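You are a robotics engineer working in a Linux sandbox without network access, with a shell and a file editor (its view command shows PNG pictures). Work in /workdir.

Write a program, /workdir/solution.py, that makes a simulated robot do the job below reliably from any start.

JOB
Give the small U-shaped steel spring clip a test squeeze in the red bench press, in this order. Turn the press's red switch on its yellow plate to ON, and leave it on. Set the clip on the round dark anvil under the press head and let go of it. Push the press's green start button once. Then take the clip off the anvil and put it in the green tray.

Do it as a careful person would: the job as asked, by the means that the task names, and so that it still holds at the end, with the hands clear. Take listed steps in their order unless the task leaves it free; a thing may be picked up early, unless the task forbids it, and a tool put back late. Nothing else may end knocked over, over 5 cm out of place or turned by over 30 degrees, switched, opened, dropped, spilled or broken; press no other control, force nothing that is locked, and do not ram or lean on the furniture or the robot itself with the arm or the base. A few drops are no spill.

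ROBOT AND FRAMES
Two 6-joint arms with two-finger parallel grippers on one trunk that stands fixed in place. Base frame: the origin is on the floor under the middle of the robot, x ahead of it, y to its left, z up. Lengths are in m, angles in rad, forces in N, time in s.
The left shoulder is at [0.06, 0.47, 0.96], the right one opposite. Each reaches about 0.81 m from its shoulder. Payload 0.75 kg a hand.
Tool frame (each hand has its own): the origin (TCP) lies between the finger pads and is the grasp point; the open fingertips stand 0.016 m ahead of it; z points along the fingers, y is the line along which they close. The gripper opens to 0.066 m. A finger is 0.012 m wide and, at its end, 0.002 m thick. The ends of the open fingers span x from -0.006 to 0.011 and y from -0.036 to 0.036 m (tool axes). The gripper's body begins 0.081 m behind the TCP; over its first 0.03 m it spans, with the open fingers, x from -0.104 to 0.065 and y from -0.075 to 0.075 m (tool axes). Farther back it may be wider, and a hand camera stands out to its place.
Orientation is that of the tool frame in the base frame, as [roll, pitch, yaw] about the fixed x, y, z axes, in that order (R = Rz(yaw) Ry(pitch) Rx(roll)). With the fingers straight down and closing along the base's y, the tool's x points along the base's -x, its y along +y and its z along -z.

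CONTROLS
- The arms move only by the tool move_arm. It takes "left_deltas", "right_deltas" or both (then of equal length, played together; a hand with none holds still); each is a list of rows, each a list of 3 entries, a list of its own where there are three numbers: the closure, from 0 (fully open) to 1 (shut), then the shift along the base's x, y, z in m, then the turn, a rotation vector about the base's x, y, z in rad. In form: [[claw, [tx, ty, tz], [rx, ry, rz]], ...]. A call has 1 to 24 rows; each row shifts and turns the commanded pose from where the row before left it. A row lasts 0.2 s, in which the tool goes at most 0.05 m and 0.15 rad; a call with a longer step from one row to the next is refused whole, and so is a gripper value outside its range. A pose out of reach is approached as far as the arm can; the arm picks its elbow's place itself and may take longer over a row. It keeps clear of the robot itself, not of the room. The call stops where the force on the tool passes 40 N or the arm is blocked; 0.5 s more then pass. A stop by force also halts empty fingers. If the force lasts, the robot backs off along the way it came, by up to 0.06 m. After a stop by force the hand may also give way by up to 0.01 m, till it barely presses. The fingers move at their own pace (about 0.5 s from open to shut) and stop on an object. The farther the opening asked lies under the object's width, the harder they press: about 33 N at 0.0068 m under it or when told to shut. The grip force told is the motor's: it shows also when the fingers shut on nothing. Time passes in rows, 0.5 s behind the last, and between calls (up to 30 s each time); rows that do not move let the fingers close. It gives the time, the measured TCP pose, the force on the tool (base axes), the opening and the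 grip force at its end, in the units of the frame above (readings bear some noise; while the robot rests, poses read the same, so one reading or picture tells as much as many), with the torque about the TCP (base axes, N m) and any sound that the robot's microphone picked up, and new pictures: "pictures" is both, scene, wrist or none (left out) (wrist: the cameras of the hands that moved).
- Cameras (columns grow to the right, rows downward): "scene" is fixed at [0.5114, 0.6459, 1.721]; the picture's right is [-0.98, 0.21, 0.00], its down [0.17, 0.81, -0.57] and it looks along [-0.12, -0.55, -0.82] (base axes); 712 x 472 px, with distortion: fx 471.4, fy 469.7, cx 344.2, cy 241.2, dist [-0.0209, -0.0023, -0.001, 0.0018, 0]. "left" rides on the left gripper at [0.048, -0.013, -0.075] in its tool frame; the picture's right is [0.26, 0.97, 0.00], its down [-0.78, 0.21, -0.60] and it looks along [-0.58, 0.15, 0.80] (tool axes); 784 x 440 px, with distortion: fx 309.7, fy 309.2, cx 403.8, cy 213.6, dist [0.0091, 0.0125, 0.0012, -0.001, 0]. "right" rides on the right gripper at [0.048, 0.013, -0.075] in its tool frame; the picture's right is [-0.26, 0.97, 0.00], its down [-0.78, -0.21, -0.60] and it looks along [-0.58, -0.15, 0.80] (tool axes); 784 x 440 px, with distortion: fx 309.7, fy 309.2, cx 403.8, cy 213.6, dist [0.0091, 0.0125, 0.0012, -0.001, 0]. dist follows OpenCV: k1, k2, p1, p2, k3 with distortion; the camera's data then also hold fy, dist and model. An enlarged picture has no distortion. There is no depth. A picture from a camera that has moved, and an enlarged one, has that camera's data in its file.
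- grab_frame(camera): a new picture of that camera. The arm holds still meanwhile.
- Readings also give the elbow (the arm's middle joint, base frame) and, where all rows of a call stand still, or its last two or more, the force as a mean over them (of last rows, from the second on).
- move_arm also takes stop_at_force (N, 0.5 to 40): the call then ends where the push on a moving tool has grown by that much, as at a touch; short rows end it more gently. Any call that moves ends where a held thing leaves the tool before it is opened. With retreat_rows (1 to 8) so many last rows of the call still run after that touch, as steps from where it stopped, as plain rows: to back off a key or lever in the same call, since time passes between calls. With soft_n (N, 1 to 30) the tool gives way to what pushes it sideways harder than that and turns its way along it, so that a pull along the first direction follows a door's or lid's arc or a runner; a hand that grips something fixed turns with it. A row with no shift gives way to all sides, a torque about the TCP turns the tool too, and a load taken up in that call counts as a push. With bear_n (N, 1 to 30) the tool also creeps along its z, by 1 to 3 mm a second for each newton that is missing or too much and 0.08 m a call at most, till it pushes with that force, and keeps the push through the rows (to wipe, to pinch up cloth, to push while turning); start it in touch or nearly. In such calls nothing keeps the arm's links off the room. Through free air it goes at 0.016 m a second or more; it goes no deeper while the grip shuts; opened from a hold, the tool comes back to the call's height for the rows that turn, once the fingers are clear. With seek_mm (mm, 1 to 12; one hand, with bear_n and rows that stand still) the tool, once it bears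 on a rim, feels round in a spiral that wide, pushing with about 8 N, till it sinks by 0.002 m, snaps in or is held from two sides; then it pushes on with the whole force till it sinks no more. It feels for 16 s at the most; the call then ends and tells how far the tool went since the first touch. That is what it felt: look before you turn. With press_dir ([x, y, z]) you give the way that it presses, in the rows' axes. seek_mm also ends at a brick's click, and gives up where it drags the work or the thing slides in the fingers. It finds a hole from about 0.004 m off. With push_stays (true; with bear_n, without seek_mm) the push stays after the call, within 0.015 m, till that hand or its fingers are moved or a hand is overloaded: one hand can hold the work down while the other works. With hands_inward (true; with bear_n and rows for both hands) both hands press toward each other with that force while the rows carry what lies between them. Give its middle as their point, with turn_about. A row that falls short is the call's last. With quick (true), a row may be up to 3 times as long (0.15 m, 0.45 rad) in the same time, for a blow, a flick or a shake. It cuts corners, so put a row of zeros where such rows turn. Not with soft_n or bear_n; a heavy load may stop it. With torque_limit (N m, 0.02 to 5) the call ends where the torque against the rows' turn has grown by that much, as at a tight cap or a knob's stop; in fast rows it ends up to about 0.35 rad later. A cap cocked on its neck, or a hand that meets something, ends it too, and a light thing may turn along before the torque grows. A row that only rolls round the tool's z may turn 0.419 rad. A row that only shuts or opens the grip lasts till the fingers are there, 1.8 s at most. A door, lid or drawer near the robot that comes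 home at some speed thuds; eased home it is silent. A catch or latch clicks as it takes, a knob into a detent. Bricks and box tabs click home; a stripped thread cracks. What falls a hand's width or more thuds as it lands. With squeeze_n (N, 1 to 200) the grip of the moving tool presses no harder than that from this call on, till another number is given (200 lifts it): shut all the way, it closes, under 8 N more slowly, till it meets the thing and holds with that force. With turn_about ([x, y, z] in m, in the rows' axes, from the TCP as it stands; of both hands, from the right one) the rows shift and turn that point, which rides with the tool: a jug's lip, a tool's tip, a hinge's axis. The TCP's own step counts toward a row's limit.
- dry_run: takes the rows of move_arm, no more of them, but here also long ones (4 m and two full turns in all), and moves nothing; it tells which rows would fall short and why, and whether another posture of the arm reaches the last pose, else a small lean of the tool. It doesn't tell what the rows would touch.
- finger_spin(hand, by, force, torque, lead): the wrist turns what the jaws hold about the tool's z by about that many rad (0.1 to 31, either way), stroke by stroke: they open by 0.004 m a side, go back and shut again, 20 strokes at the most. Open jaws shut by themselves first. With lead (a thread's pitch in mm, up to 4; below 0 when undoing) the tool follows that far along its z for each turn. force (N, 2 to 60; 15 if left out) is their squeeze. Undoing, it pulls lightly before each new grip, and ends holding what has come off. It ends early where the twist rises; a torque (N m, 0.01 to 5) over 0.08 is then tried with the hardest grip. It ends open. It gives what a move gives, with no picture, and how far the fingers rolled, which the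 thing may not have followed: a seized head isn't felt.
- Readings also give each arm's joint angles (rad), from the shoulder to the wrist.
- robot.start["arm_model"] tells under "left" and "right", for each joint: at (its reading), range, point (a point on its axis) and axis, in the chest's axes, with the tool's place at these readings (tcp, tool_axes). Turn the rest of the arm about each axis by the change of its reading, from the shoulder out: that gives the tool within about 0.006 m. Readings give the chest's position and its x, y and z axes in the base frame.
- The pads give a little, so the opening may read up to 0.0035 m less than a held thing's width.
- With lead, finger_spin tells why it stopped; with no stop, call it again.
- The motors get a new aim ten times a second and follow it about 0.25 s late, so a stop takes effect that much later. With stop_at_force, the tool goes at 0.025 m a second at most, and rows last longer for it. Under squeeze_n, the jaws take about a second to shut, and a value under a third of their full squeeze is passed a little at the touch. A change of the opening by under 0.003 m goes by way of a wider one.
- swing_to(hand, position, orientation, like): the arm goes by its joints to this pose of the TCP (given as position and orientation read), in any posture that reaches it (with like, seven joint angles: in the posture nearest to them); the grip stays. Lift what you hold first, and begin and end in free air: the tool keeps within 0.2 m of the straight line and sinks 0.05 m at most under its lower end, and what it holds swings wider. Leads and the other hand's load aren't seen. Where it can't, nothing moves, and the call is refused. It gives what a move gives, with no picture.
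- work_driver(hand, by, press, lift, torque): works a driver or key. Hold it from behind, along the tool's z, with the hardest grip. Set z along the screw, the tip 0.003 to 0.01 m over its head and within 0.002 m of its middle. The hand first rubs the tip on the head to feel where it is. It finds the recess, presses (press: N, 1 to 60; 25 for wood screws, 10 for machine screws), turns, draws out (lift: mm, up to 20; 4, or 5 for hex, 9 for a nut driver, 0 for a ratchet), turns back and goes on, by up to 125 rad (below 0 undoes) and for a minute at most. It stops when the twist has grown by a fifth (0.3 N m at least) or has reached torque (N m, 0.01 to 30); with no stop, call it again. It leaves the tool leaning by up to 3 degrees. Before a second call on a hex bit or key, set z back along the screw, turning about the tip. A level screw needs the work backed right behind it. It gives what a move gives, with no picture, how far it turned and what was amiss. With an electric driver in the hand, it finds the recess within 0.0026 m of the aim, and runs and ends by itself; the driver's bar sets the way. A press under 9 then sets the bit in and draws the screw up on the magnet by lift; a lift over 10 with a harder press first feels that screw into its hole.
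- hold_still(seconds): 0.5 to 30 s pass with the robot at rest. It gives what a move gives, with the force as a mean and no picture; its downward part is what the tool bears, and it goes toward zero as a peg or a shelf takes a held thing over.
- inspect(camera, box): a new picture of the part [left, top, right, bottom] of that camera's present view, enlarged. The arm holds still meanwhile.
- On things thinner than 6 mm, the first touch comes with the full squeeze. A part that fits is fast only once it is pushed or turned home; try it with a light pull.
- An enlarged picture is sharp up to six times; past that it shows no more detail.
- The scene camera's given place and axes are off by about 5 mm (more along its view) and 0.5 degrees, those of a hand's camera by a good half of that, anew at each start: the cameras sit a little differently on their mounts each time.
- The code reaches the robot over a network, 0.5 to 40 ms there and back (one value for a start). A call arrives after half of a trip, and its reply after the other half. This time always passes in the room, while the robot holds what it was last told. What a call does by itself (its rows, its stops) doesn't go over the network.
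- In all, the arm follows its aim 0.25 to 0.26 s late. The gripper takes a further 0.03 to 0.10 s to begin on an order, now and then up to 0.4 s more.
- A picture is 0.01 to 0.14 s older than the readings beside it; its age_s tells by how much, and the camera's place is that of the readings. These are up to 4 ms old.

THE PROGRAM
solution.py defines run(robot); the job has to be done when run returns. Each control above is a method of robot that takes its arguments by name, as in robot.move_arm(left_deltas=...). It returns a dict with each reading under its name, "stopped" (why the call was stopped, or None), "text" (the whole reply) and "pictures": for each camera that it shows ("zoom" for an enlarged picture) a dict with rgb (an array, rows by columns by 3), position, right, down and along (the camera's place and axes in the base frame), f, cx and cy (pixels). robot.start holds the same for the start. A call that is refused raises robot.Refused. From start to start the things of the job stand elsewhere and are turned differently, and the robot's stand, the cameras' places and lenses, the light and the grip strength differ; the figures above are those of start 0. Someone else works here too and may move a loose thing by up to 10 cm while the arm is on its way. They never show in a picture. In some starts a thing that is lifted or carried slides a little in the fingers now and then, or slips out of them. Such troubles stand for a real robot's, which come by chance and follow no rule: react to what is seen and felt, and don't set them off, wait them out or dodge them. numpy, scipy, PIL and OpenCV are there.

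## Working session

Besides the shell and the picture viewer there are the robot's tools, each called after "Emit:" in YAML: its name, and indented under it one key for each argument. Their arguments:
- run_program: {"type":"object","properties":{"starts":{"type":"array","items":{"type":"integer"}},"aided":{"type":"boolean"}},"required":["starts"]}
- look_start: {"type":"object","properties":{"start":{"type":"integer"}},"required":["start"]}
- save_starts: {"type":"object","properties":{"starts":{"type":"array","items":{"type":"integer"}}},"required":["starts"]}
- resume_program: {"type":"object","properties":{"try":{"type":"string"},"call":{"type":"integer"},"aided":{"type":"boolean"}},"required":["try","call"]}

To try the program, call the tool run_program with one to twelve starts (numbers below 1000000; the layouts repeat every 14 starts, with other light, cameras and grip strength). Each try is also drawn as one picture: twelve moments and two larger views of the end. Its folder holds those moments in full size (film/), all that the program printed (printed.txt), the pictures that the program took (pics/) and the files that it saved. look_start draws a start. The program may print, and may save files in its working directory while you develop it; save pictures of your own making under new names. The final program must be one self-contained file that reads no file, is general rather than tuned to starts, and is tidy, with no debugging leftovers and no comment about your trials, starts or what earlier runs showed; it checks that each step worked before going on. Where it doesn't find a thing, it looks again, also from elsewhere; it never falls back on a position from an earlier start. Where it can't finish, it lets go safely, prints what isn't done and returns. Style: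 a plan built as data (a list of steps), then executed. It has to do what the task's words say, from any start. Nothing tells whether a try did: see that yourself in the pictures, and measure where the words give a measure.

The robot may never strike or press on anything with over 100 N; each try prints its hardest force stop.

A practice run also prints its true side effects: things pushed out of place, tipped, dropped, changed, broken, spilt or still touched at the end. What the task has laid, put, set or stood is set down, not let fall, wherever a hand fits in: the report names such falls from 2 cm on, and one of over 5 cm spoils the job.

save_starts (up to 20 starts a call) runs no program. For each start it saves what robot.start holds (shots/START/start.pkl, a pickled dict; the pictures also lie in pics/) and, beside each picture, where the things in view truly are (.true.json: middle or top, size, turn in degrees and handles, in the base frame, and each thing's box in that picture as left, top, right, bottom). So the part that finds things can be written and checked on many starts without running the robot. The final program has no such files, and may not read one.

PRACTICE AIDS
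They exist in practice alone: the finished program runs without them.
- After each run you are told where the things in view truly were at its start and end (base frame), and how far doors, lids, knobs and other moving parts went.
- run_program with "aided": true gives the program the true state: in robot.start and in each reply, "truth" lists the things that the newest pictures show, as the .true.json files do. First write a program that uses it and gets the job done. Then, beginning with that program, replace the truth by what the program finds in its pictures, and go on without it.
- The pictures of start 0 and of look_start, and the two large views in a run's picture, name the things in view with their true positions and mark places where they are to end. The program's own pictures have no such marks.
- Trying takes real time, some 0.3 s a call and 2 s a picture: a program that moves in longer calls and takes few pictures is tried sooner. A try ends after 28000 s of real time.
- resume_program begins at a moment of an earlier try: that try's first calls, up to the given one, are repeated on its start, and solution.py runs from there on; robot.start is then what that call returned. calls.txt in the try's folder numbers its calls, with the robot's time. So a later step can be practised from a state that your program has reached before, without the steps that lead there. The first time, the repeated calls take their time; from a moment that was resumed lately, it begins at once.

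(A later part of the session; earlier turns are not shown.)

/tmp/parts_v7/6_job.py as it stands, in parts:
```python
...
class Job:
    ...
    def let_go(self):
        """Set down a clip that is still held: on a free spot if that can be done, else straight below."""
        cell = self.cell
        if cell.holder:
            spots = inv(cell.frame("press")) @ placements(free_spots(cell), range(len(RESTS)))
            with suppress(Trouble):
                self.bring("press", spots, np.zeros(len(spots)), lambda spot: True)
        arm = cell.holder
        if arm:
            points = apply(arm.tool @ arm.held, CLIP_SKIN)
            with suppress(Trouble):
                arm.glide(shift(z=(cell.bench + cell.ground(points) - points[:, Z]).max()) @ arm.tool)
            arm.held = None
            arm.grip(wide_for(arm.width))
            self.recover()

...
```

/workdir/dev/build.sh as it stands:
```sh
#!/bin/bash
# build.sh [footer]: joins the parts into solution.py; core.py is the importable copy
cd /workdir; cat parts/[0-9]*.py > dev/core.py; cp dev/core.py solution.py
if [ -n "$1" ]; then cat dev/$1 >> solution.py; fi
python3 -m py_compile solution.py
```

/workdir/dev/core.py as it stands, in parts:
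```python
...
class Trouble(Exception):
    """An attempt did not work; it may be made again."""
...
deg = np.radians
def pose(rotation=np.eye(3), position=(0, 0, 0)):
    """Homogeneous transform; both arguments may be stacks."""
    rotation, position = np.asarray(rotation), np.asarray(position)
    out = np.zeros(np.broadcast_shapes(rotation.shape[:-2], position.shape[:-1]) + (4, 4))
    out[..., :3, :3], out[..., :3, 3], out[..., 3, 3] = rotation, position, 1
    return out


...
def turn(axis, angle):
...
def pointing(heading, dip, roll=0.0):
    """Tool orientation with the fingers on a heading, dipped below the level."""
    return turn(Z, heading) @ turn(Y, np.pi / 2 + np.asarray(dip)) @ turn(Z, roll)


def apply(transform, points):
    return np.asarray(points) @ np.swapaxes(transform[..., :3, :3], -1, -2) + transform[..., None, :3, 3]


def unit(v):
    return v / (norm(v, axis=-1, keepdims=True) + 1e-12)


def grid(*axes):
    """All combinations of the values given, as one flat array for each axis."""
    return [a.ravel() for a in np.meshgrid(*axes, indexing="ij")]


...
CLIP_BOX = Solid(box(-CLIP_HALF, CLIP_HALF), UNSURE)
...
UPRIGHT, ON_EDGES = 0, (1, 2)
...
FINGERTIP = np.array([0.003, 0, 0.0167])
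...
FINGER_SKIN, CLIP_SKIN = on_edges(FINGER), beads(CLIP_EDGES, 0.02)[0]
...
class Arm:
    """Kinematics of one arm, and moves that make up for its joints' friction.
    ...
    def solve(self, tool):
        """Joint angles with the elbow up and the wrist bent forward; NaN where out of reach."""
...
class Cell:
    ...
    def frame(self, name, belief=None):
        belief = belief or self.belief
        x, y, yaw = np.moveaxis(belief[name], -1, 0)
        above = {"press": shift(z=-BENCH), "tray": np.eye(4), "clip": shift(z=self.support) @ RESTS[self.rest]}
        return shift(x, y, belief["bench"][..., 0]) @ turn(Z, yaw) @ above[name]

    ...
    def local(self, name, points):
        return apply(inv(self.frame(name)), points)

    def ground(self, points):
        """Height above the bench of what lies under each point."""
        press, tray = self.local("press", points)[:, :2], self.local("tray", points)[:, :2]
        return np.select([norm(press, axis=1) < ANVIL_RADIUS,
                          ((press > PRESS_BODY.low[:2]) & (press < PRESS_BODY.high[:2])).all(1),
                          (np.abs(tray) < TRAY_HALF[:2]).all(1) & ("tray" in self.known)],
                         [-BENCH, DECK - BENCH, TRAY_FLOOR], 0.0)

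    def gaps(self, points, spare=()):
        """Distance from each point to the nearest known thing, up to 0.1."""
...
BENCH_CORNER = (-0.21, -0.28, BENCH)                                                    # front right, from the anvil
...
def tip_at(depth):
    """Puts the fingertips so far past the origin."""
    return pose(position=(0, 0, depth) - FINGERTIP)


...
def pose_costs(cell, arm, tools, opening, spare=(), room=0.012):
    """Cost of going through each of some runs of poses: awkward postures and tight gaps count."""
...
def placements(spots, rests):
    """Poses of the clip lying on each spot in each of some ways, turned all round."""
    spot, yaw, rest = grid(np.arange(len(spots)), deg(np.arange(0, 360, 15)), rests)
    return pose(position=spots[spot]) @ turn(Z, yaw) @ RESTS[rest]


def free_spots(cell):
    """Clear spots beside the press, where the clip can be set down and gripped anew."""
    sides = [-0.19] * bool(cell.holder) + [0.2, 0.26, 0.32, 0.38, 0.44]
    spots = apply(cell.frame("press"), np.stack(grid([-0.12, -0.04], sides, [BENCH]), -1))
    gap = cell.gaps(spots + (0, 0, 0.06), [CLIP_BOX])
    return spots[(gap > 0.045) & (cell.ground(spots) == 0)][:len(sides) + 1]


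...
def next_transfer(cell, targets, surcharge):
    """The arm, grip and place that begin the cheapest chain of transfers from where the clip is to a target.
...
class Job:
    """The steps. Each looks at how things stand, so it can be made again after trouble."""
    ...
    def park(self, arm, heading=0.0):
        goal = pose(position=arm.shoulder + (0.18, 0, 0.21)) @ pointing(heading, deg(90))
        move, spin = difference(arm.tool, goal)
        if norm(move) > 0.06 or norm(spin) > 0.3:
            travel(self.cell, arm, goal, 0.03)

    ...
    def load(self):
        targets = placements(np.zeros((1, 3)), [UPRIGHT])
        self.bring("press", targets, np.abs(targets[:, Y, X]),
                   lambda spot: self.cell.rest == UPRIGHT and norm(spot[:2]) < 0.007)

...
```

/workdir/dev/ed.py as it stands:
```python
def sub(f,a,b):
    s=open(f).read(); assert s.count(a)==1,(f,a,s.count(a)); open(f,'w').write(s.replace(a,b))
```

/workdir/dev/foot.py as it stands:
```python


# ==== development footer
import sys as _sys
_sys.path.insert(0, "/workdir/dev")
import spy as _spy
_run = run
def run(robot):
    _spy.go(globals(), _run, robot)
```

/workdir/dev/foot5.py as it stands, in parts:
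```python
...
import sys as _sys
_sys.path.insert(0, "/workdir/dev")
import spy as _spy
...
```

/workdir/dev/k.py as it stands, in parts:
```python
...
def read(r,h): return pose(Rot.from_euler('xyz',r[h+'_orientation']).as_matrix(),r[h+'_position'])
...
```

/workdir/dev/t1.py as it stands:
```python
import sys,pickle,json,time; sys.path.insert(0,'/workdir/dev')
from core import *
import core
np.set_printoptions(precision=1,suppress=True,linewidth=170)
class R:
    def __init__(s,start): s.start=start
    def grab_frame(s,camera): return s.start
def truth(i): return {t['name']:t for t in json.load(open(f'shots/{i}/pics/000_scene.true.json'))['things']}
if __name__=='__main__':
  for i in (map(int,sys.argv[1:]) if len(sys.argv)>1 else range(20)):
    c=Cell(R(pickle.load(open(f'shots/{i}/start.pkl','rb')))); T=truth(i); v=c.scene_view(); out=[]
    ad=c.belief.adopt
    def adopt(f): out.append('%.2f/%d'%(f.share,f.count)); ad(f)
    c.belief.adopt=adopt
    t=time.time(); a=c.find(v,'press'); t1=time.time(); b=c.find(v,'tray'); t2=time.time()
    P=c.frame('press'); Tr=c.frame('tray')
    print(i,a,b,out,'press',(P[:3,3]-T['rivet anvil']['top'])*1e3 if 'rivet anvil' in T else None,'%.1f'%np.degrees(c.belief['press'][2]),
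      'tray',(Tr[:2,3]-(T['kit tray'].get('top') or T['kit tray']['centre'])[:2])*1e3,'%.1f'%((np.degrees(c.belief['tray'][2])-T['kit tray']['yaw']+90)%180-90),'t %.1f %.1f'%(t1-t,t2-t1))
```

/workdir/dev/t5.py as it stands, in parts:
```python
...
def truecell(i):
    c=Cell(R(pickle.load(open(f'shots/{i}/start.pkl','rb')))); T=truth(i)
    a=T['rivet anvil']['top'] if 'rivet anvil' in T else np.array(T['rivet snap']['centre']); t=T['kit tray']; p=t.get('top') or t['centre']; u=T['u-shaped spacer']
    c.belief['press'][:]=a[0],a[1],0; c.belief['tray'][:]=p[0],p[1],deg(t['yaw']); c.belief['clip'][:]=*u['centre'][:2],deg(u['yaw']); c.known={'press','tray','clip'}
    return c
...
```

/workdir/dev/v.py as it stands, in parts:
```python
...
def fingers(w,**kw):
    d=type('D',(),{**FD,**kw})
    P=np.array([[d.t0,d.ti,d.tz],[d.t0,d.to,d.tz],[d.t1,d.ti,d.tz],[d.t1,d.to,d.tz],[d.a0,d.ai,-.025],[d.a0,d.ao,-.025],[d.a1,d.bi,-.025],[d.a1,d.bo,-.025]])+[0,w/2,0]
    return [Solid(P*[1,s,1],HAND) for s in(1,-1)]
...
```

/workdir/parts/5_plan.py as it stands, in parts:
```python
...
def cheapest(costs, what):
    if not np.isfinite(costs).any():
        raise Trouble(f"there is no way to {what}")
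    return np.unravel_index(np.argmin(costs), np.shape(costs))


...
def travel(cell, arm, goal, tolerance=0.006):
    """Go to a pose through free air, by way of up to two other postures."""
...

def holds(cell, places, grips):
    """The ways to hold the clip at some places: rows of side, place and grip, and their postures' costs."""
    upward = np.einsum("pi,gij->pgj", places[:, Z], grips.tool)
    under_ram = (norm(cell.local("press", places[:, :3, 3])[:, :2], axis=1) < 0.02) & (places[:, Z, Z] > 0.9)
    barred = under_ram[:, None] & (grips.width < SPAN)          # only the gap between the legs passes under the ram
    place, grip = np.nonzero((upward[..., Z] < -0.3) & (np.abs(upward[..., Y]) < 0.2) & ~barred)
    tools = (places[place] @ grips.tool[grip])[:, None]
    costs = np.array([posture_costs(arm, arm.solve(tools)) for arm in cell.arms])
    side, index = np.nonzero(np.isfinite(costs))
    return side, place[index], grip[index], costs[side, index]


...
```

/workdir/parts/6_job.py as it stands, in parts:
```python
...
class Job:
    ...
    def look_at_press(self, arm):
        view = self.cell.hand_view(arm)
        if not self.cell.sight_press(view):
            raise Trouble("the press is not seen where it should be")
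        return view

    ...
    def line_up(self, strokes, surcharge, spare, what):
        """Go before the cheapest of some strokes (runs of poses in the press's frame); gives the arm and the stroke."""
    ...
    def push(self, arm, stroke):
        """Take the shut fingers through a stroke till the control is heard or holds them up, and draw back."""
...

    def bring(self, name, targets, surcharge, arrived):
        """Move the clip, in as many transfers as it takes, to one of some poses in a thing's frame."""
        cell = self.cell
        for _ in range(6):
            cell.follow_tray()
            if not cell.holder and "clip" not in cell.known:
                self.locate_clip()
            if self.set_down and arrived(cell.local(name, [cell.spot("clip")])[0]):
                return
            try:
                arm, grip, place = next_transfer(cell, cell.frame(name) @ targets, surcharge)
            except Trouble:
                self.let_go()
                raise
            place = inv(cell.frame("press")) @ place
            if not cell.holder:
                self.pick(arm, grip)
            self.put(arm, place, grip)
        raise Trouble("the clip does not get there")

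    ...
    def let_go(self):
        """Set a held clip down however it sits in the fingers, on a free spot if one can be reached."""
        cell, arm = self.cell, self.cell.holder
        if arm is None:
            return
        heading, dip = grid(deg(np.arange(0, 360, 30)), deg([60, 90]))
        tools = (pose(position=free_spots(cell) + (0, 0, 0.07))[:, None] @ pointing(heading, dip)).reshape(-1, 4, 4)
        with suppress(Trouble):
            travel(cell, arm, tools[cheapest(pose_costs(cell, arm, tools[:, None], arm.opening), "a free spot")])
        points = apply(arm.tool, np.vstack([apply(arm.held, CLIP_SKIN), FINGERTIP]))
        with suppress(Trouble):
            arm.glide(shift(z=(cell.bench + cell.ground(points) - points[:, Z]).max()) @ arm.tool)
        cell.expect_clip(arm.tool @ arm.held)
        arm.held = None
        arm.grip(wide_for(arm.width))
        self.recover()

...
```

View /tmp/v.png

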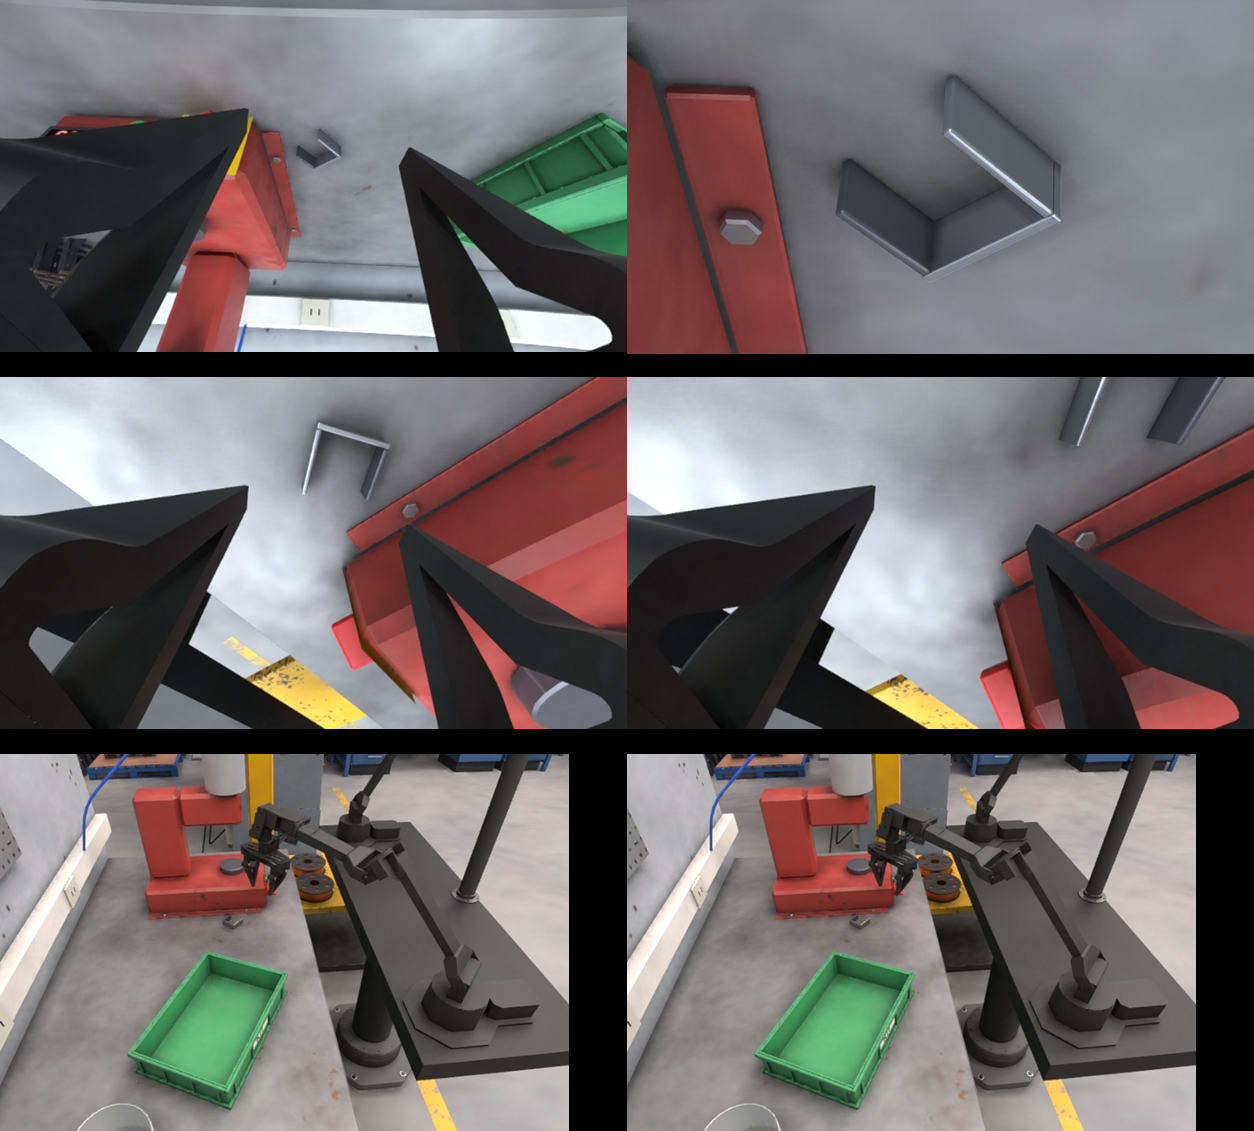

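```bash
cd /workdir; cat > /tmp/e7.py <<'E'
import sys; sys.path.insert(0,'/workdir/dev')
from ed import sub
f='/workdir/parts/6_job.py'
sub(f,'''    def bring(self, name, targets, surcharge, arrived):
''','''    def rake(self):
        """Push a clip that cannot be gripped where it lies toward a free spot, with the shut fingers."""
        cell = self.cell
        way, heading, dip = grid(deg(np.arange(0, 360, 30)), deg(np.arange(-90, 91, 30)), deg([45, 65, 85]))
        along = pose(position=cell.foot + (0, 0, 0.008)) @ turn(Z, way)
        strokes = (pose(position=apply(along, np.outer([-0.045, -0.005, 0.035], (1, 0, 0))))
                   @ (pointing(heading, dip) @ tip_at(0))[:, None])
        ends, spots = apply(along, [(0.06, 0, 0.02)])[:, 0], free_spots(cell)
        gain = cdist([cell.foot], spots).min() - cdist(ends, spots).min(1)
        fine = (gain > -0.02) & (cell.ground(ends) == cell.support) & (cell.gaps(ends, [CLIP_BOX]) > 0.025)
        fine &= (cell.local("press", ends) - BENCH_CORNER)[:, :2].min(1) > 0.06
        surcharge = [pose_costs(cell, arm, strokes[:, :1], 0) + np.where(fine, -100 * gain, np.inf)
                     for arm in cell.arms]
        arm, stroke = self.line_up(inv(cell.frame("press")) @ strokes, np.array(surcharge), [CLIP_BOX], "rake the clip")
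        self.look_at_press(arm)
        cell.known.discard("clip")
        self.set_down = False
        self.push(arm, stroke)

    def bring(self, name, targets, surcharge, arrived):
''')
sub(f,'''            except Trouble:
                self.let_go()
                raise
''','''            except Trouble:
                (self.let_go if cell.holder else self.rake)()
                raise
''')
E
python3 /tmp/e7.py; bash dev/build.sh; python3 dev/lint.py; sed -n 80,125p dev/spy.py; cat dev/foot5.py
```

```text
once: ['__getitem__', 'run']
    for n in('pick','put','locate_clip','recover','look_by_hand','let_go'): wrap(Job,n,None,lambda *a,n=n,**k:L('==',n))
    saves={}
    def dump(job):
        c=job.cell
        return copy.deepcopy(dict(cell={k:v for k,v in vars(c).items() if k not in('robot','arms','scene','belief')},mean=c.belief.mean,cov=c.belief.cov,
            arms=[{k:v for k,v in vars(a).items() if k not in('robot','belief')} for a in c.arms],job={k:v for k,v in vars(job).items() if k not in('robot','cell','active')}))
    import os
    if os.path.exists('/workdir/dev/resume.txt') and robot.start.get('clock',0)>0:
        run_name,call=open('/workdir/dev/resume.txt').read().split(); old=pickle.load(open(f'/workdir/runs/{run_name}/log.pkl','rb')); name,sv=old['saves'][int(call)]
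        Proxy.start=old['start']; note(old['start']); note(robot.start); init=Job.__init__
        def init2(job,r):
            init(job,r); c=job.cell; vars(c).update(sv['cell']); c.belief.mean,c.belief.cov=sv['mean'],sv['cov']; vars(job).update(sv['job'])
            for a,v in zip(c.arms,sv['arms']): vars(a).update(v)
        Job.__init__=init2; del G['PLAN'][:[p[0] for p in G['PLAN']].index(name)]; S['n']=int(call); del old
    for i,step in enumerate(G['PLAN']):
        def w(job,*a,fn=step[1],name=step[0]):
            L('=====',name); saves[S['n']]=(name,dump(job))
            return fn(job,*a)
        G['PLAN'][i]=(step[0],w,*step[2:])
    def pr(*a):
        import sys
        L('PRINT',*a); print(*a); e=sys.exc_info()[1]
        if e is not None and not isinstance(e,G['Trouble']): L(traceback.format_exc()); print('BUG',traceback.format_exc()[-400:])
    G['print']=pr
    try: run(Proxy())
    except Exception: L(traceback.format_exc()); print(traceback.format_exc()[-600:])
    finally:
        L('end cpu %.0f thread %.0f'%(time.process_time()-c0[0],time.thread_time()-c0[1])); pickle.dump(dict(start=Proxy.start,recs=recs,moves=moves,saves=saves),open('log.pkl','wb'))


# ==== development footer: the switch step only
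import sys as _sys
_sys.path.insert(0, "/workdir/dev")
import spy as _spy
_run = run
def run(robot):
    del PLAN[2:]; Job.locate_clip=lambda job:None
    _spy.go(globals(), _run, robot)
```

```bash
cd /workdir; cat > dev/t45.py <<'E'
# no-way cases and whether raking gets out of them, with ideal arms
from t5 import *
st=pickle.load(open('shots/0/start.pkl','rb'))
def follow(arm,path,pace,touching=False):
    path=np.atleast_2d(path)
    if not np.isfinite(path).all(): raise Trouble('out of reach')
    arm.reading=path[-1]
Arm.follow=follow
rng=np.random.default_rng(int(sys.argv[1])); total=0
for n in range(int(sys.argv[2])):
    job=Job(R(st)); c=job.cell; base=truecell(n%14)
    for k in ('press','tray'): c.belief[k][:]=base.belief[k]
    c.known={'press','tray'}
    while True:
        u=c.belief['press'][:2]+(rng.uniform(-.17,.1),rng.uniform(-.22,.45)); P=np.array([[*u,c.bench+.02]]); P[:,2]+=c.ground(P)
        c.belief['clip'][:]=*u,rng.uniform(-3.14,3.14); c.rest=rng.choice([0,1,2,3,4],p=[.2,.3,.3,.1,.1]); c.support=c.ground(P)[0]
        c.bench0=c.bench; pts=apply(c.frame('clip'),CLIP_SKIN); g=c.gaps(np.c_[pts[:,:2],np.full(len(pts),P[0,2]+.02)]).min()
        if 0.001<g<.039 and np.ptp(c.ground(pts))==0 and c.support<.09: break
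    c.known={'press','tray','clip'}
    c.sight_press=lambda v:True; c.hand_view=lambda a:None
    out=['%d rest %d at %s sup %.2f'%(n,c.rest,((u-c.belief['press'][:2])*100).round(),c.support)]
    def push(arm,stroke):
        S=c.frame('press')@stroke; tips=apply(S,[FINGERTIP])[:,0]; e=tips[-2]+unit(tips[-2]-tips[1])*.025
        c.belief['clip'][:]=*e[:2],rng.uniform(-3.14,3.14); c.known.add('clip'); arm.reading=arm.solve(S[-1])
        out.append('%s h%.0f d%.0f > %s'%(arm.side[0],np.degrees(np.arctan2(S[1,1,2],S[1,0,2])),np.degrees(np.arcsin(-S[1,2,2])),((e[:2]-c.belief['press'][:2])*100).round()))
    job.push=push
    for arm in c.arms: job.park(arm)
    a=placements(np.zeros((1,3)),[UPRIGHT])
    for k in range(5):
        try: next_transfer(c,c.frame('press')@a,np.abs(a[:,1,0])); out.append('ok'); break
        except Trouble:
            t=time.time()
            try: job.rake(); out.append('t%.1f'%(time.time()-t))
            except Trouble as e: out.append('TROUBLE '+str(e)); break
    total+=1
    if len(out)>2: print(' '.join(out),flush=True)
print('of',total)
E
(python3 dev/t45.py 1 70 > /tmp/s1.txt 2>&1 & python3 dev/t45.py 2 70 > /tmp/s2.txt 2>&1; wait); cat /tmp/s1.txt /tmp/s2.txt | cut -c1-150
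```

```text
24 rest 3 at [  3. -14.] sup 0.00 r h90 d65 > [ -3. -14.] t1.6 r h90 d65 > [ -9. -14.] t0.4 ok
35 rest 1 at [-7. -0.] sup 0.08 r h0 d45 > [-7.  6.] t0.7 r h0 d45 > [-2.  9.] t0.4 ok
37 rest 1 at [-3.  7.] sup 0.08 l h-30 d45 > [ 3. 10.] t0.5 ok
42 rest 2 at [ 8. 41.] sup 0.00 l h-90 d65 > [ 8. 35.] t0.6 TROUBLE there is no way to rake the clip
47 rest 3 at [ 2. -9.] sup 0.08 r h60 d45 > [ 7. -6.] t1.1 ok
51 rest 2 at [-0. 17.] sup 0.00 l h-90 d45 > [-5. 20.] t1.0 ok
of 70
3 rest 2 at [ 3. 16.] sup 0.00 l h-60 d65 > [-3. 16.] t0.9 ok
7 rest 4 at [-6. 43.] sup 0.00 l h30 d45 > [-11.  46.] t0.6 ok
22 rest 1 at [ 1. -7.] sup 0.08 r h60 d45 > [-5. -7.] t1.1 ok
30 rest 4 at [-6. 13.] sup 0.00 l h-60 d65 > [-12.  13.] t0.8 ok
41 rest 2 at [ 8. 28.] sup 0.00 l h0 d65 > [ 2. 28.] t0.5 ok
42 rest 4 at [ 3. -8.] sup 0.08 r h60 d45 > [ 8. -5.] t1.1 ok
50 rest 1 at [10. -8.] sup 0.08 r h30 d45 > [ 4. -8.] t0.8 ok
of 70
```

```bash
cd /workdir; echo "032_start64 184" > dev/resume.txt; sed -i "s/'look_by_hand','let_go'):/'look_by_hand','let_go','rake'):/" dev/spy.py; bash dev/build.sh foot.py; sed -n 183,187p runs/032_start64/calls.txt | cut -c1-120
```

```text
183 344.2 s inspect
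184 346.5 s inspect
185 348.1 s grab_frame
186 348.9 s grab_frame
187 349.6 s grab_frame
```

Emit:
resume_program:
  try: "032_start64"
  call: 184
  aided: true

```text
start 64: the program ran to its end; ended at 425 s after 43 calls; force stops 0; side effects: none; picture: runs/033_start64/film.png
truly, at the start (base frame, m): rivet press power switch middle [0.447, -0.005, 0.9], turned to 0.0 degrees (shut 0.0, open 90.0); u-shaped spacer middle [0.46, 0.218, 0.881], turned -1.0 degrees; rivet anvil top [0.56, -0.07, 0.96], turned -90.0 degrees; rivet press start button middle [0.453, -0.075, 0.893], slid to -0.0 (shut 0.0, open 0.004); kit tray top [0.604, 0.487, 0.864], turned -116.0 degrees; rivet snap middle [0.56, -0.07, 1.101], slid to 0.0 (shut 0.0, open 0.054); kit tray middle [0.604, 0.487, 0.895], turned -116.0 degrees
truly, at the end (base frame, m): rivet press power switch middle [0.447, -0.005, 0.9], turned to 90.0 degrees (shut 0.0, open 90.0); u-shaped spacer middle [0.587, 0.456, 0.885], turned 64.0 degrees; rivet anvil top [0.56, -0.07, 0.96], turned -90.0 degrees; rivet press start button middle [0.453, -0.075, 0.893], slid to -0.0 (shut 0.0, open 0.004); kit tray top [0.604, 0.487, 0.864], turned -117.0 degrees
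truly, parts that move: rivet press power switch turns from 0 (shut) to 90 (open) degrees: 0 at the start, 0 to 90 on the way, 90 at the end; rivet press start button slides from 0 (shut) to 4 (open) mm: -0 at the start, -0 to 4 on the way, -0 at the end; rivet snap slides from 0 (shut) to 54 (open) mm: 0 at the start, 0 to 52.3 on the way, 0 at the end; hinge leaves drawer slides from 0 (shut) to 368 (open) mm: 0 at the start, 0 to 0 on the way, 0 at the end; u bolts drawer slides from 0 (shut) to 368 (open) mm: 0 at the start, 0 to 0 on the way, 0 at the end
Trouble, trying to put the clip in the tray: there is no way to move the clip on from where it is.
Done.
```

```bash
cd /workdir; rm dev/resume.txt; grep -E "PLAN|== |travel|clip #.*True|PRINT|stopped" runs/033_start64/log.txt | cut -c1-170 | head -24; sed -n '/== rake/,+22p' runs/033_start64/log.txt | grep move_arm | cut -c1-120
```

```text
   1 c184 346.2 ===== put the clip in the tray
   4 c185 346.2 == rake
   4 c185 346.2 travel left (0.57,0.15,0.95) h-30 d65 q[32 36 60 -1 59  3]
  22 c196 367.0 PRINT Trouble, trying to put the clip in the tray: there is no way to move the clip on from where it is.
  22 c196 367.0 == recover
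  22 c196 367.0 ===== put the clip in the tray
  24 c197 367.0 == locate_clip
  29 c199 367.0 clip #5 None True q 0.86 0.89 176 rest 1 err [-2.5  3.   0. ] yaw 41.5 (true [-62. 182. -91.] 131.0 tilt 90) t2.1
  32 c200 367.0 clip #6 None True q 1.00 0.95 181 rest 1 err [-2.6  3.2  0. ] yaw 41.0 (true [-62. 182. -91.] 131.0 tilt 90) t1.0
  33 c200 367.0 PLAN left w44 (0.49,0.11,0.88) h-8 d35 q[ 51  30 102 -87  34 114] -> (0.58,0.44,0.89) h63 d55 q[ 15  33  81 -39  64 -84] tot 3.3 t1.1
  33 c200 367.0 == pick
  33 c200 367.0 travel left (0.43,0.12,0.92) h-8 d35 q[ 57  18 110 -80  39 110]
  43 c204 377.2 clip #7 left True q 0.33 0.62 151 rest 1 err [-4.2  1.9  0. ] yaw 41.1 (true [-62. 182. -91.] 131.0 tilt 90) t1.1
  48 c206 380.5 clip #8 left True q 0.43 0.71 140 rest 1 err [-3.1  2.2  0. ] yaw 41.8 (true [-62. 182. -91.] 131.0 tilt 90) t1.1
  55 c209 387.0 == put
  55 c209 387.0 travel left (0.58,0.44,0.94) h63 d55 q[ 15  30  77 -37  70 -89]
  92 c221 409.5 clip #12 left True q 0.81 0.95 149 rest 0 err [-4.5  0.4  0. ] yaw -0.1 (true [ 27. 526. -75.] 64.0 tilt 0) t1.2
  94 c222 409.5 ===== see that the switch is still ON
  94 c222 409.5 travel left (0.38,0.04,0.97) h-11 d45 q[ 66  22  89 -48  51  81]
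 105 c226 419.4 travel left (0.24,0.47,1.17) h0 d90 q[  0 -29  96   0 113   0]
 110 c227 424.5 PRINT Done.
   9 c186 352.4      move_arm l 18 claw 0.00 w 65.4 F [ 24.2 -14.2   3.1] 
  11 c188 354.0      move_arm l 2 claw 1.00 w 0.0 F [-3.1  1.1 -7.1] 
  14 c189 357.4      move_arm l 14 claw 1.00 w 0.0 F [-20.4  13.1   0.2] 
  15 c190 358.1      move_arm l 1 claw 1.00 w 0.0 F [-22.9  14.3  -1.9] 
  16 c191 358.8      move_arm l 1 claw 1.00 w 0.0 F [14.8 -9.2  2.7] 
  16 c192 359.6      move_arm l 1 claw 1.00 w 0.0 F [-12.1   7.1  -2.1] 
  18 c193 361.5      move_arm l 7 claw 1.00 w 0.0 F [ 23.3 -15.7  -2.3] 
  20 c194 363.5      move_arm l 7 claw 1.00 w 0.0 F [ 20.2 -15.6  -1.7] 
  21 c195 364.8      move_arm l 4 claw 1.00 w 0.0 F [ 16.9 -13.2   0.4] 
  22 c196 367.0      move_arm l 2 claw 0.00 w 65.4 F [-0.5  0.4 -0.4] 
```

View /workdir/runs/033_start64/film.png

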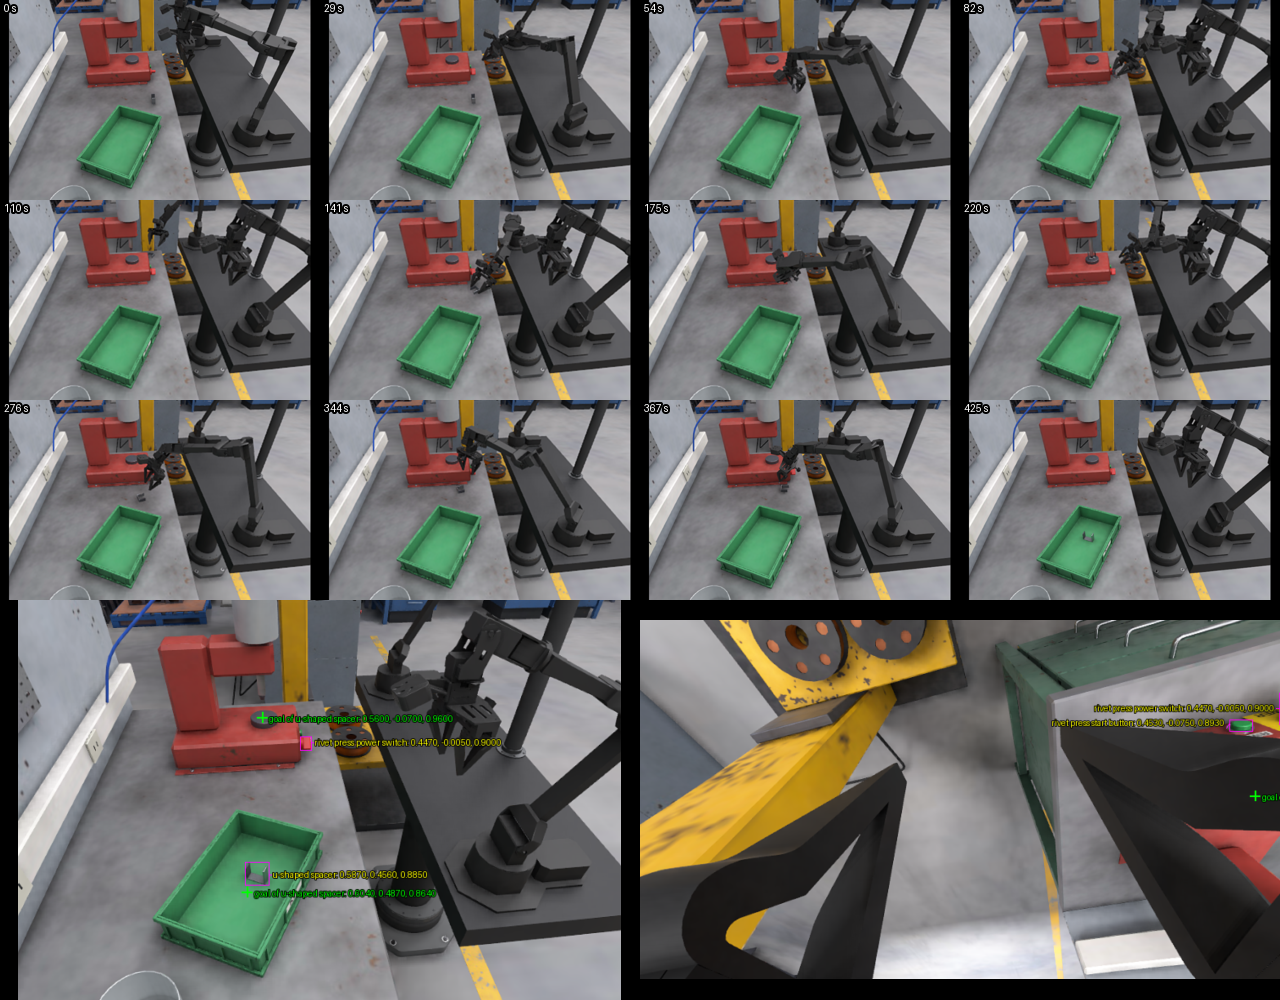

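```bash
cd /workdir; cat > /tmp/e8.py <<'E'
import sys; sys.path.insert(0,'/workdir/dev')
from ed import sub
f='/workdir/parts/6_job.py'
s=open(f).read(); a=s.index('    def rake'); b=s.index('    def bring')
s=s[:a]+'''    def rake(self):
        """Push a clip that cannot be gripped where it lies toward a free spot, with the shut fingers."""
        strokes, surcharge = raking_strokes(self.cell)
        arm, stroke = self.line_up(inv(self.cell.frame("press")) @ strokes, surcharge, [CLIP_BOX], "rake the clip")
        self.look_at_press(arm)
        self.cell.known.discard("clip")
        self.set_down = False
        self.push(arm, stroke)

'''+s[b:]
open(f,'w').write(s)
sub(f,'''                (self.let_go if cell.holder else self.rake)()
''','''                if cell.holder:
                    self.let_go()
                else:
                    self.rake()
''')
sub(f,'''            travel(cell, arm, tools[cheapest(pose_costs(cell, arm, tools[:, None], arm.opening), "a free spot")])
''','''            travel(cell, arm, tools[cheapest(pose_costs(cell, arm, tools[:, None], arm.opening), "reach a free spot")])
''')
f='/workdir/parts/5_plan.py'
sub(f,'''def holds(cell, places, grips):
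''','''def raking_strokes(cell):
    """Strokes along the ground through the clip, and each arm's surcharge: the nearer a free spot, the less."""
    way, heading, dip = grid(deg(np.arange(0, 360, 30)), deg(np.arange(-90, 91, 30)), deg([45, 65, 85]))
    along = pose(position=cell.foot + (0, 0, 0.008)) @ turn(Z, way)
    tips = apply(along, np.outer([-0.045, -0.005, 0.035], (1, 0, 0)))
    strokes = pose(position=tips) @ (pointing(heading, dip) @ tip_at(0))[:, None]
    ends, spots = apply(along, [(0.06, 0, 0.02)])[:, 0], free_spots(cell)
    gain = cdist([cell.foot], spots).min() - cdist(ends, spots).min(1)
    fine = ((gain > -0.02) & (cell.ground(ends) == cell.support) & (cell.gaps(ends, [CLIP_BOX]) > 0.025)
            & ((cell.local("press", ends) - BENCH_CORNER)[:, :2].min(1) > 0.06))
    return strokes, np.where(fine, [pose_costs(cell, arm, strokes[:, :1], 0) - 100 * gain for arm in cell.arms], np.inf)


def holds(cell, places, grips):
''')
E
python3 /tmp/e8.py; bash dev/build.sh; python3 dev/lint.py; awk 'length>120' solution.py | head; sed -n 1,125p parts/5_plan.py; (python3 dev/t45.py 2 31 > /tmp/s1.txt 2>&1 & python3 dev/t30.py 7 14 tray > /tmp/s2.txt 2>&1; wait); cat /tmp/s1.txt; cut -d'|' -f2 /tmp/s2.txt
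```

```text
once: ['run', '__getitem__']
# ---------------------------------------------------------------- choosing poses, grips and paths

STANDOFF, HOVER, LIFT = 0.07, 0.04, 0.006
BENCH_CORNER = (-0.21, -0.28, BENCH)                                                    # front right, from the anvil
DETOURS = [(0, 0.05), (0, 0.12), (0, 0.2), (0.06, 0.02), (0.1, 0.1), (0.18, 0.16)]     # toward the shoulder, up
SIDESTEPS = [(-0.06, 0, 0), (-0.06, 0.12, 0), (-0.06, -0.12, 0), (-0.13, 0, -0.02)]     # away from the press
TRANSFER_COST, USUAL_GAP_COST = 3.0, 0.3
SPAN = 2 * CLIP_HALF[Y]
Grip = namedtuple("Grip", "tool width cost")    # the tool's pose in the clip's frame
Leg = namedtuple("Leg", "cost gap path")


def tip_at(depth):
    """Puts the fingertips so far past the origin."""
    return pose(position=(0, 0, depth) - FINGERTIP)


def all_grips():
    """Across both legs, deep or shallow; across the edges of one leg; or on the faces of one leg."""
    angle, roll = grid(deg(np.arange(5, 360, 10)), [0, np.pi])
    around = turn(Y, angle) @ turn(Z, roll)
    kinds = [(shift(z=0.008) @ around @ tip_at(0.008), SPAN, 0), (around @ tip_at(0.004), SPAN, 1)]
    for y in np.array([1, -1]) * (SPAN - SHEET) / 2:
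        kinds += [(shift(y=y, z=0.004) @ turn(Z, deg(90)) @ around @ tip_at(0.01), 2 * CLIP_HALF[X], 2),
                  (shift(y=y, z=0.007) @ around @ tip_at(0.008), SHEET, 4)]
    grips = Grip(np.vstack([k[0] for k in kinds]), *np.repeat([k[1:] for k in kinds], len(angle), 0).T)
    through_base = (grips.width == SHEET) & (grips.tool[:, Z, Z] > 0.3)
    return Grip(*(a[~through_base] for a in grips))


GRIPS = all_grips()


def backed(tool, distance=STANDOFF):
    """A pose just off the ground and back along the fingers."""
    return shift(z=LIFT) @ tool @ shift(z=-distance)


def clearance(cell, arm, q, opening, spare=(), held=None):
    """The least gap between the things and an arm in each of some postures."""
    tool, (elbow, wrist) = arm.forward(q), arm.links(q)
    limbs = [elbow + t * (wrist - elbow) for t in (0.4, 0.6, 0.8, 1)] + [wrist + 0.04 * tool[..., :3, 2]]
    small = np.vstack(both_fingers(FINGER_SKIN, opening) + ([] if held is None else [apply(held, CLIP_SKIN)]))
    return np.min([cell.gaps(np.stack(limbs, -2), spare).min(-1) - 0.038,
                   cell.gaps(apply(tool, HAND_SKIN), spare).min(-1) - 0.003,
                   cell.gaps(apply(tool, small), spare).min(-1) + 0.004], 0)


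def hovering(cell, arm, tool):
    """A pose that holds the clip off its ground, as straight above it as room and reach allow."""
    for back in (0, 0.02, 0.04):
        goal = shift(z=HOVER - 0.4 * back) @ backed(tool, back)
        q = arm.line(goal, backed(tool, 0))
        if np.isfinite(arm.strain(q)).all() and clearance(cell, arm, q, arm.opening, held=arm.held).min() > 0.015:
            return goal
    return backed(tool)


def posture_costs(arm, q):
    """Cost of going through each of some runs of postures."""
    cost = arm.strain(q).max(1) + 0.05 * (q[:, 0, 3] ** 2 + q[:, 0, 5] ** 2)
    return np.where(np.isnan(cost) | (np.abs(np.diff(q, axis=1)) > 1).any((1, 2)), np.inf, cost)


def pose_costs(cell, arm, tools, opening, spare=(), room=0.012):
    """Cost of going through each of some runs of poses: awkward postures and tight gaps count."""
    q = arm.solve(tools)
    cost = posture_costs(arm, q)
    for stage in range(q.shape[1]):
        left = np.isfinite(cost)
        gap = clearance(cell, arm, q[left, stage], opening, spare)
        cost[left] += ((room / np.maximum(gap, 1e-3)) ** 2 / q.shape[1]
                       + np.select([gap < 0.2 * room, gap < 0.45 * room], [np.inf, 5]))
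    return cost


def cheapest(costs, what):
    if not np.isfinite(costs).any():
        raise Trouble(f"there is no way to {what}")
    return np.unravel_index(np.argmin(costs), np.shape(costs))


def leg(cell, arm, a, b):
    """A way from one posture to another. A held clip is to go straight, low and well inside the bench's edges."""
    q = np.linspace(a, b, 20)
    risk = 0
    if arm.held is not None:
        tools = arm.forward(q)
        straight = arm.solve(pose(tools[:, :3, :3], np.linspace(tools[0, :3, 3], tools[-1, :3, 3], len(q))))
        if np.abs(straight - q).max() < 0.7 and np.isfinite(arm.strain(straight[1:-1])).all():
            q = straight
        x, y, z = (cell.local("press", arm.forward(q)[:, :3, 3]) - BENCH_CORNER).T
        risk = 10 * z + 200 * np.maximum(0.02 + 0.6 * z - np.minimum(x, y), 0)
    gap = clearance(cell, arm, q, arm.opening, held=arm.held)
    return Leg(norm(b - a) * np.mean(1 + risk + (0.04 / np.maximum(gap, 0.002)) ** 2), gap.min(), q[1:])


def travel(cell, arm, goal, tolerance=0.006):
    """Go to a pose through free air, by way of up to two other postures."""
    def detours(q, other):
        tool = arm.forward(q)
        inward = unit((arm.shoulder - tool[:3, 3]) * (1, 1, 0))
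        shifted = pose(position=[back * inward + (0, 0, up) for back, up in DETOURS] + SIDESTEPS) @ tool
        turned = shift(z=[0.03, 0.1]) @ pose(arm.forward(other)[:3, :3], tool[:3, 3])
        others = arm.solve(np.vstack([shifted, turned]))
        return [q, *others[np.isfinite(arm.strain(others))]]
    start, end = arm.joints, arm.solve(goal)
    if not np.isfinite(end).all():
        raise Trouble("a pose is out of reach")
    at_ends = clearance(cell, arm, np.array([start, end]), arm.opening, held=arm.held).min() - 0.002
    firsts = [(q, leg(cell, arm, start, q)) for q in detours(start, end)]
    lasts = [(q, leg(cell, arm, q, end)) for q in detours(end, start)]
    least, route = np.inf, []
    for (a, first), (b, last) in itertools.product(firsts, lasts):
        if first.cost + norm(b - a) + last.cost < least:
            legs = first, leg(cell, arm, a, b), last
            costs, gaps, _ = zip(*legs)
            cost = sum(costs) + (1000 if min(gaps) < min(0.012, at_ends) else 0)
            if cost < least and min(gaps) >= min(0.002, at_ends):
                least, route = cost, legs
    cheapest(least, f"move the {arm.side} arm there")
    for _, gap, path in route:
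        if np.ptp(path, axis=0).max() > 0.005:
            arm.follow(path, FAST if gap > 0.035 and arm.held is None else STEADY)
    arm.settle(goal, tolerance)
3 rest 2 at [ 3. 16.] sup 0.00 l h-60 d65 > [-3. 16.] t1.3 ok
7 rest 4 at [-6. 43.] sup 0.00 l h30 d45 > [-11.  46.] t1.0 ok
22 rest 1 at [ 1. -7.] sup 0.08 r h60 d45 > [-5. -7.] t2.0 ok
30 rest 4 at [-6. 13.] sup 0.00 l h-60 d65 > [-12.  13.] t1.3 ok
of 31
 Sr [8] r44/12 [0] r44/9 Br@111 [63] r44/9 [0] l44/24
 Sl [0] l44/9 Bl@99 [63] l44/9
 Sr [0] l44/25 [0] r44/9 Br@128 [63] r44/9 [0] l44/24
 Sl [0] l44/9 Br@88 [63] r44/9 [0] l44/18
 Sr [0] r44/9 Br@85 [63] r44/9 [0] l44/23
 Sr [0] l44/24 [0] r44/9 Br@127 [63] r44/9 [0] l44/13
 Sl [0] l44/9 Br@93 [63] r44/9 [0] l44/6
 Sr [8] r18/11 [0] r44/9 Br@122 [63] r44/9 [0] l44/24
 Sl [0] l44/25 [0] r44/9 Br@118 [63] r44/9 [0] l44/24
 Sr [0] l44/24 [0] r44/9 Br@140 [63] r44/9 [0] l44/24
 Sr [0] l44/24 [0] r44/9 Br@127 [63] r44/9 [0] l44/20
 Sr [0] l44/24 [0] r44/9 Br@127 [63] r44/9 [0] l44/24
 Sr [0] l44/24 [0] r44/9 Br@125 [63] r44/9 [0] l44/24
 Sr [0] r44/9 Br@81 [63] r44/9 [0] l44/24
```

```bash
cd /workdir; python3 - <<'E'
import sys; sys.path.insert(0,'/workdir/dev')
from ed import sub
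sub('/workdir/parts/5_plan.py',"(0.18, 0.16)]     # toward","(0.18, 0.16)]      # toward")
E
bash dev/build.sh; python3 dev/lint.py; cp solution.py /tmp/solution_v8.py; rm -rf /tmp/parts_v8; cp -r parts /tmp/parts_v8; tail -3 solution.py; wc -l solution.py
```

```text
once: ['__getitem__', 'run']
            break
    job.undone += [name for name, step in ENDING if not job.carry_out(name, step)]
    print(f"Not done: {'; '.join(job.undone)}." if job.undone else "Done.")
1667 solution.py
```

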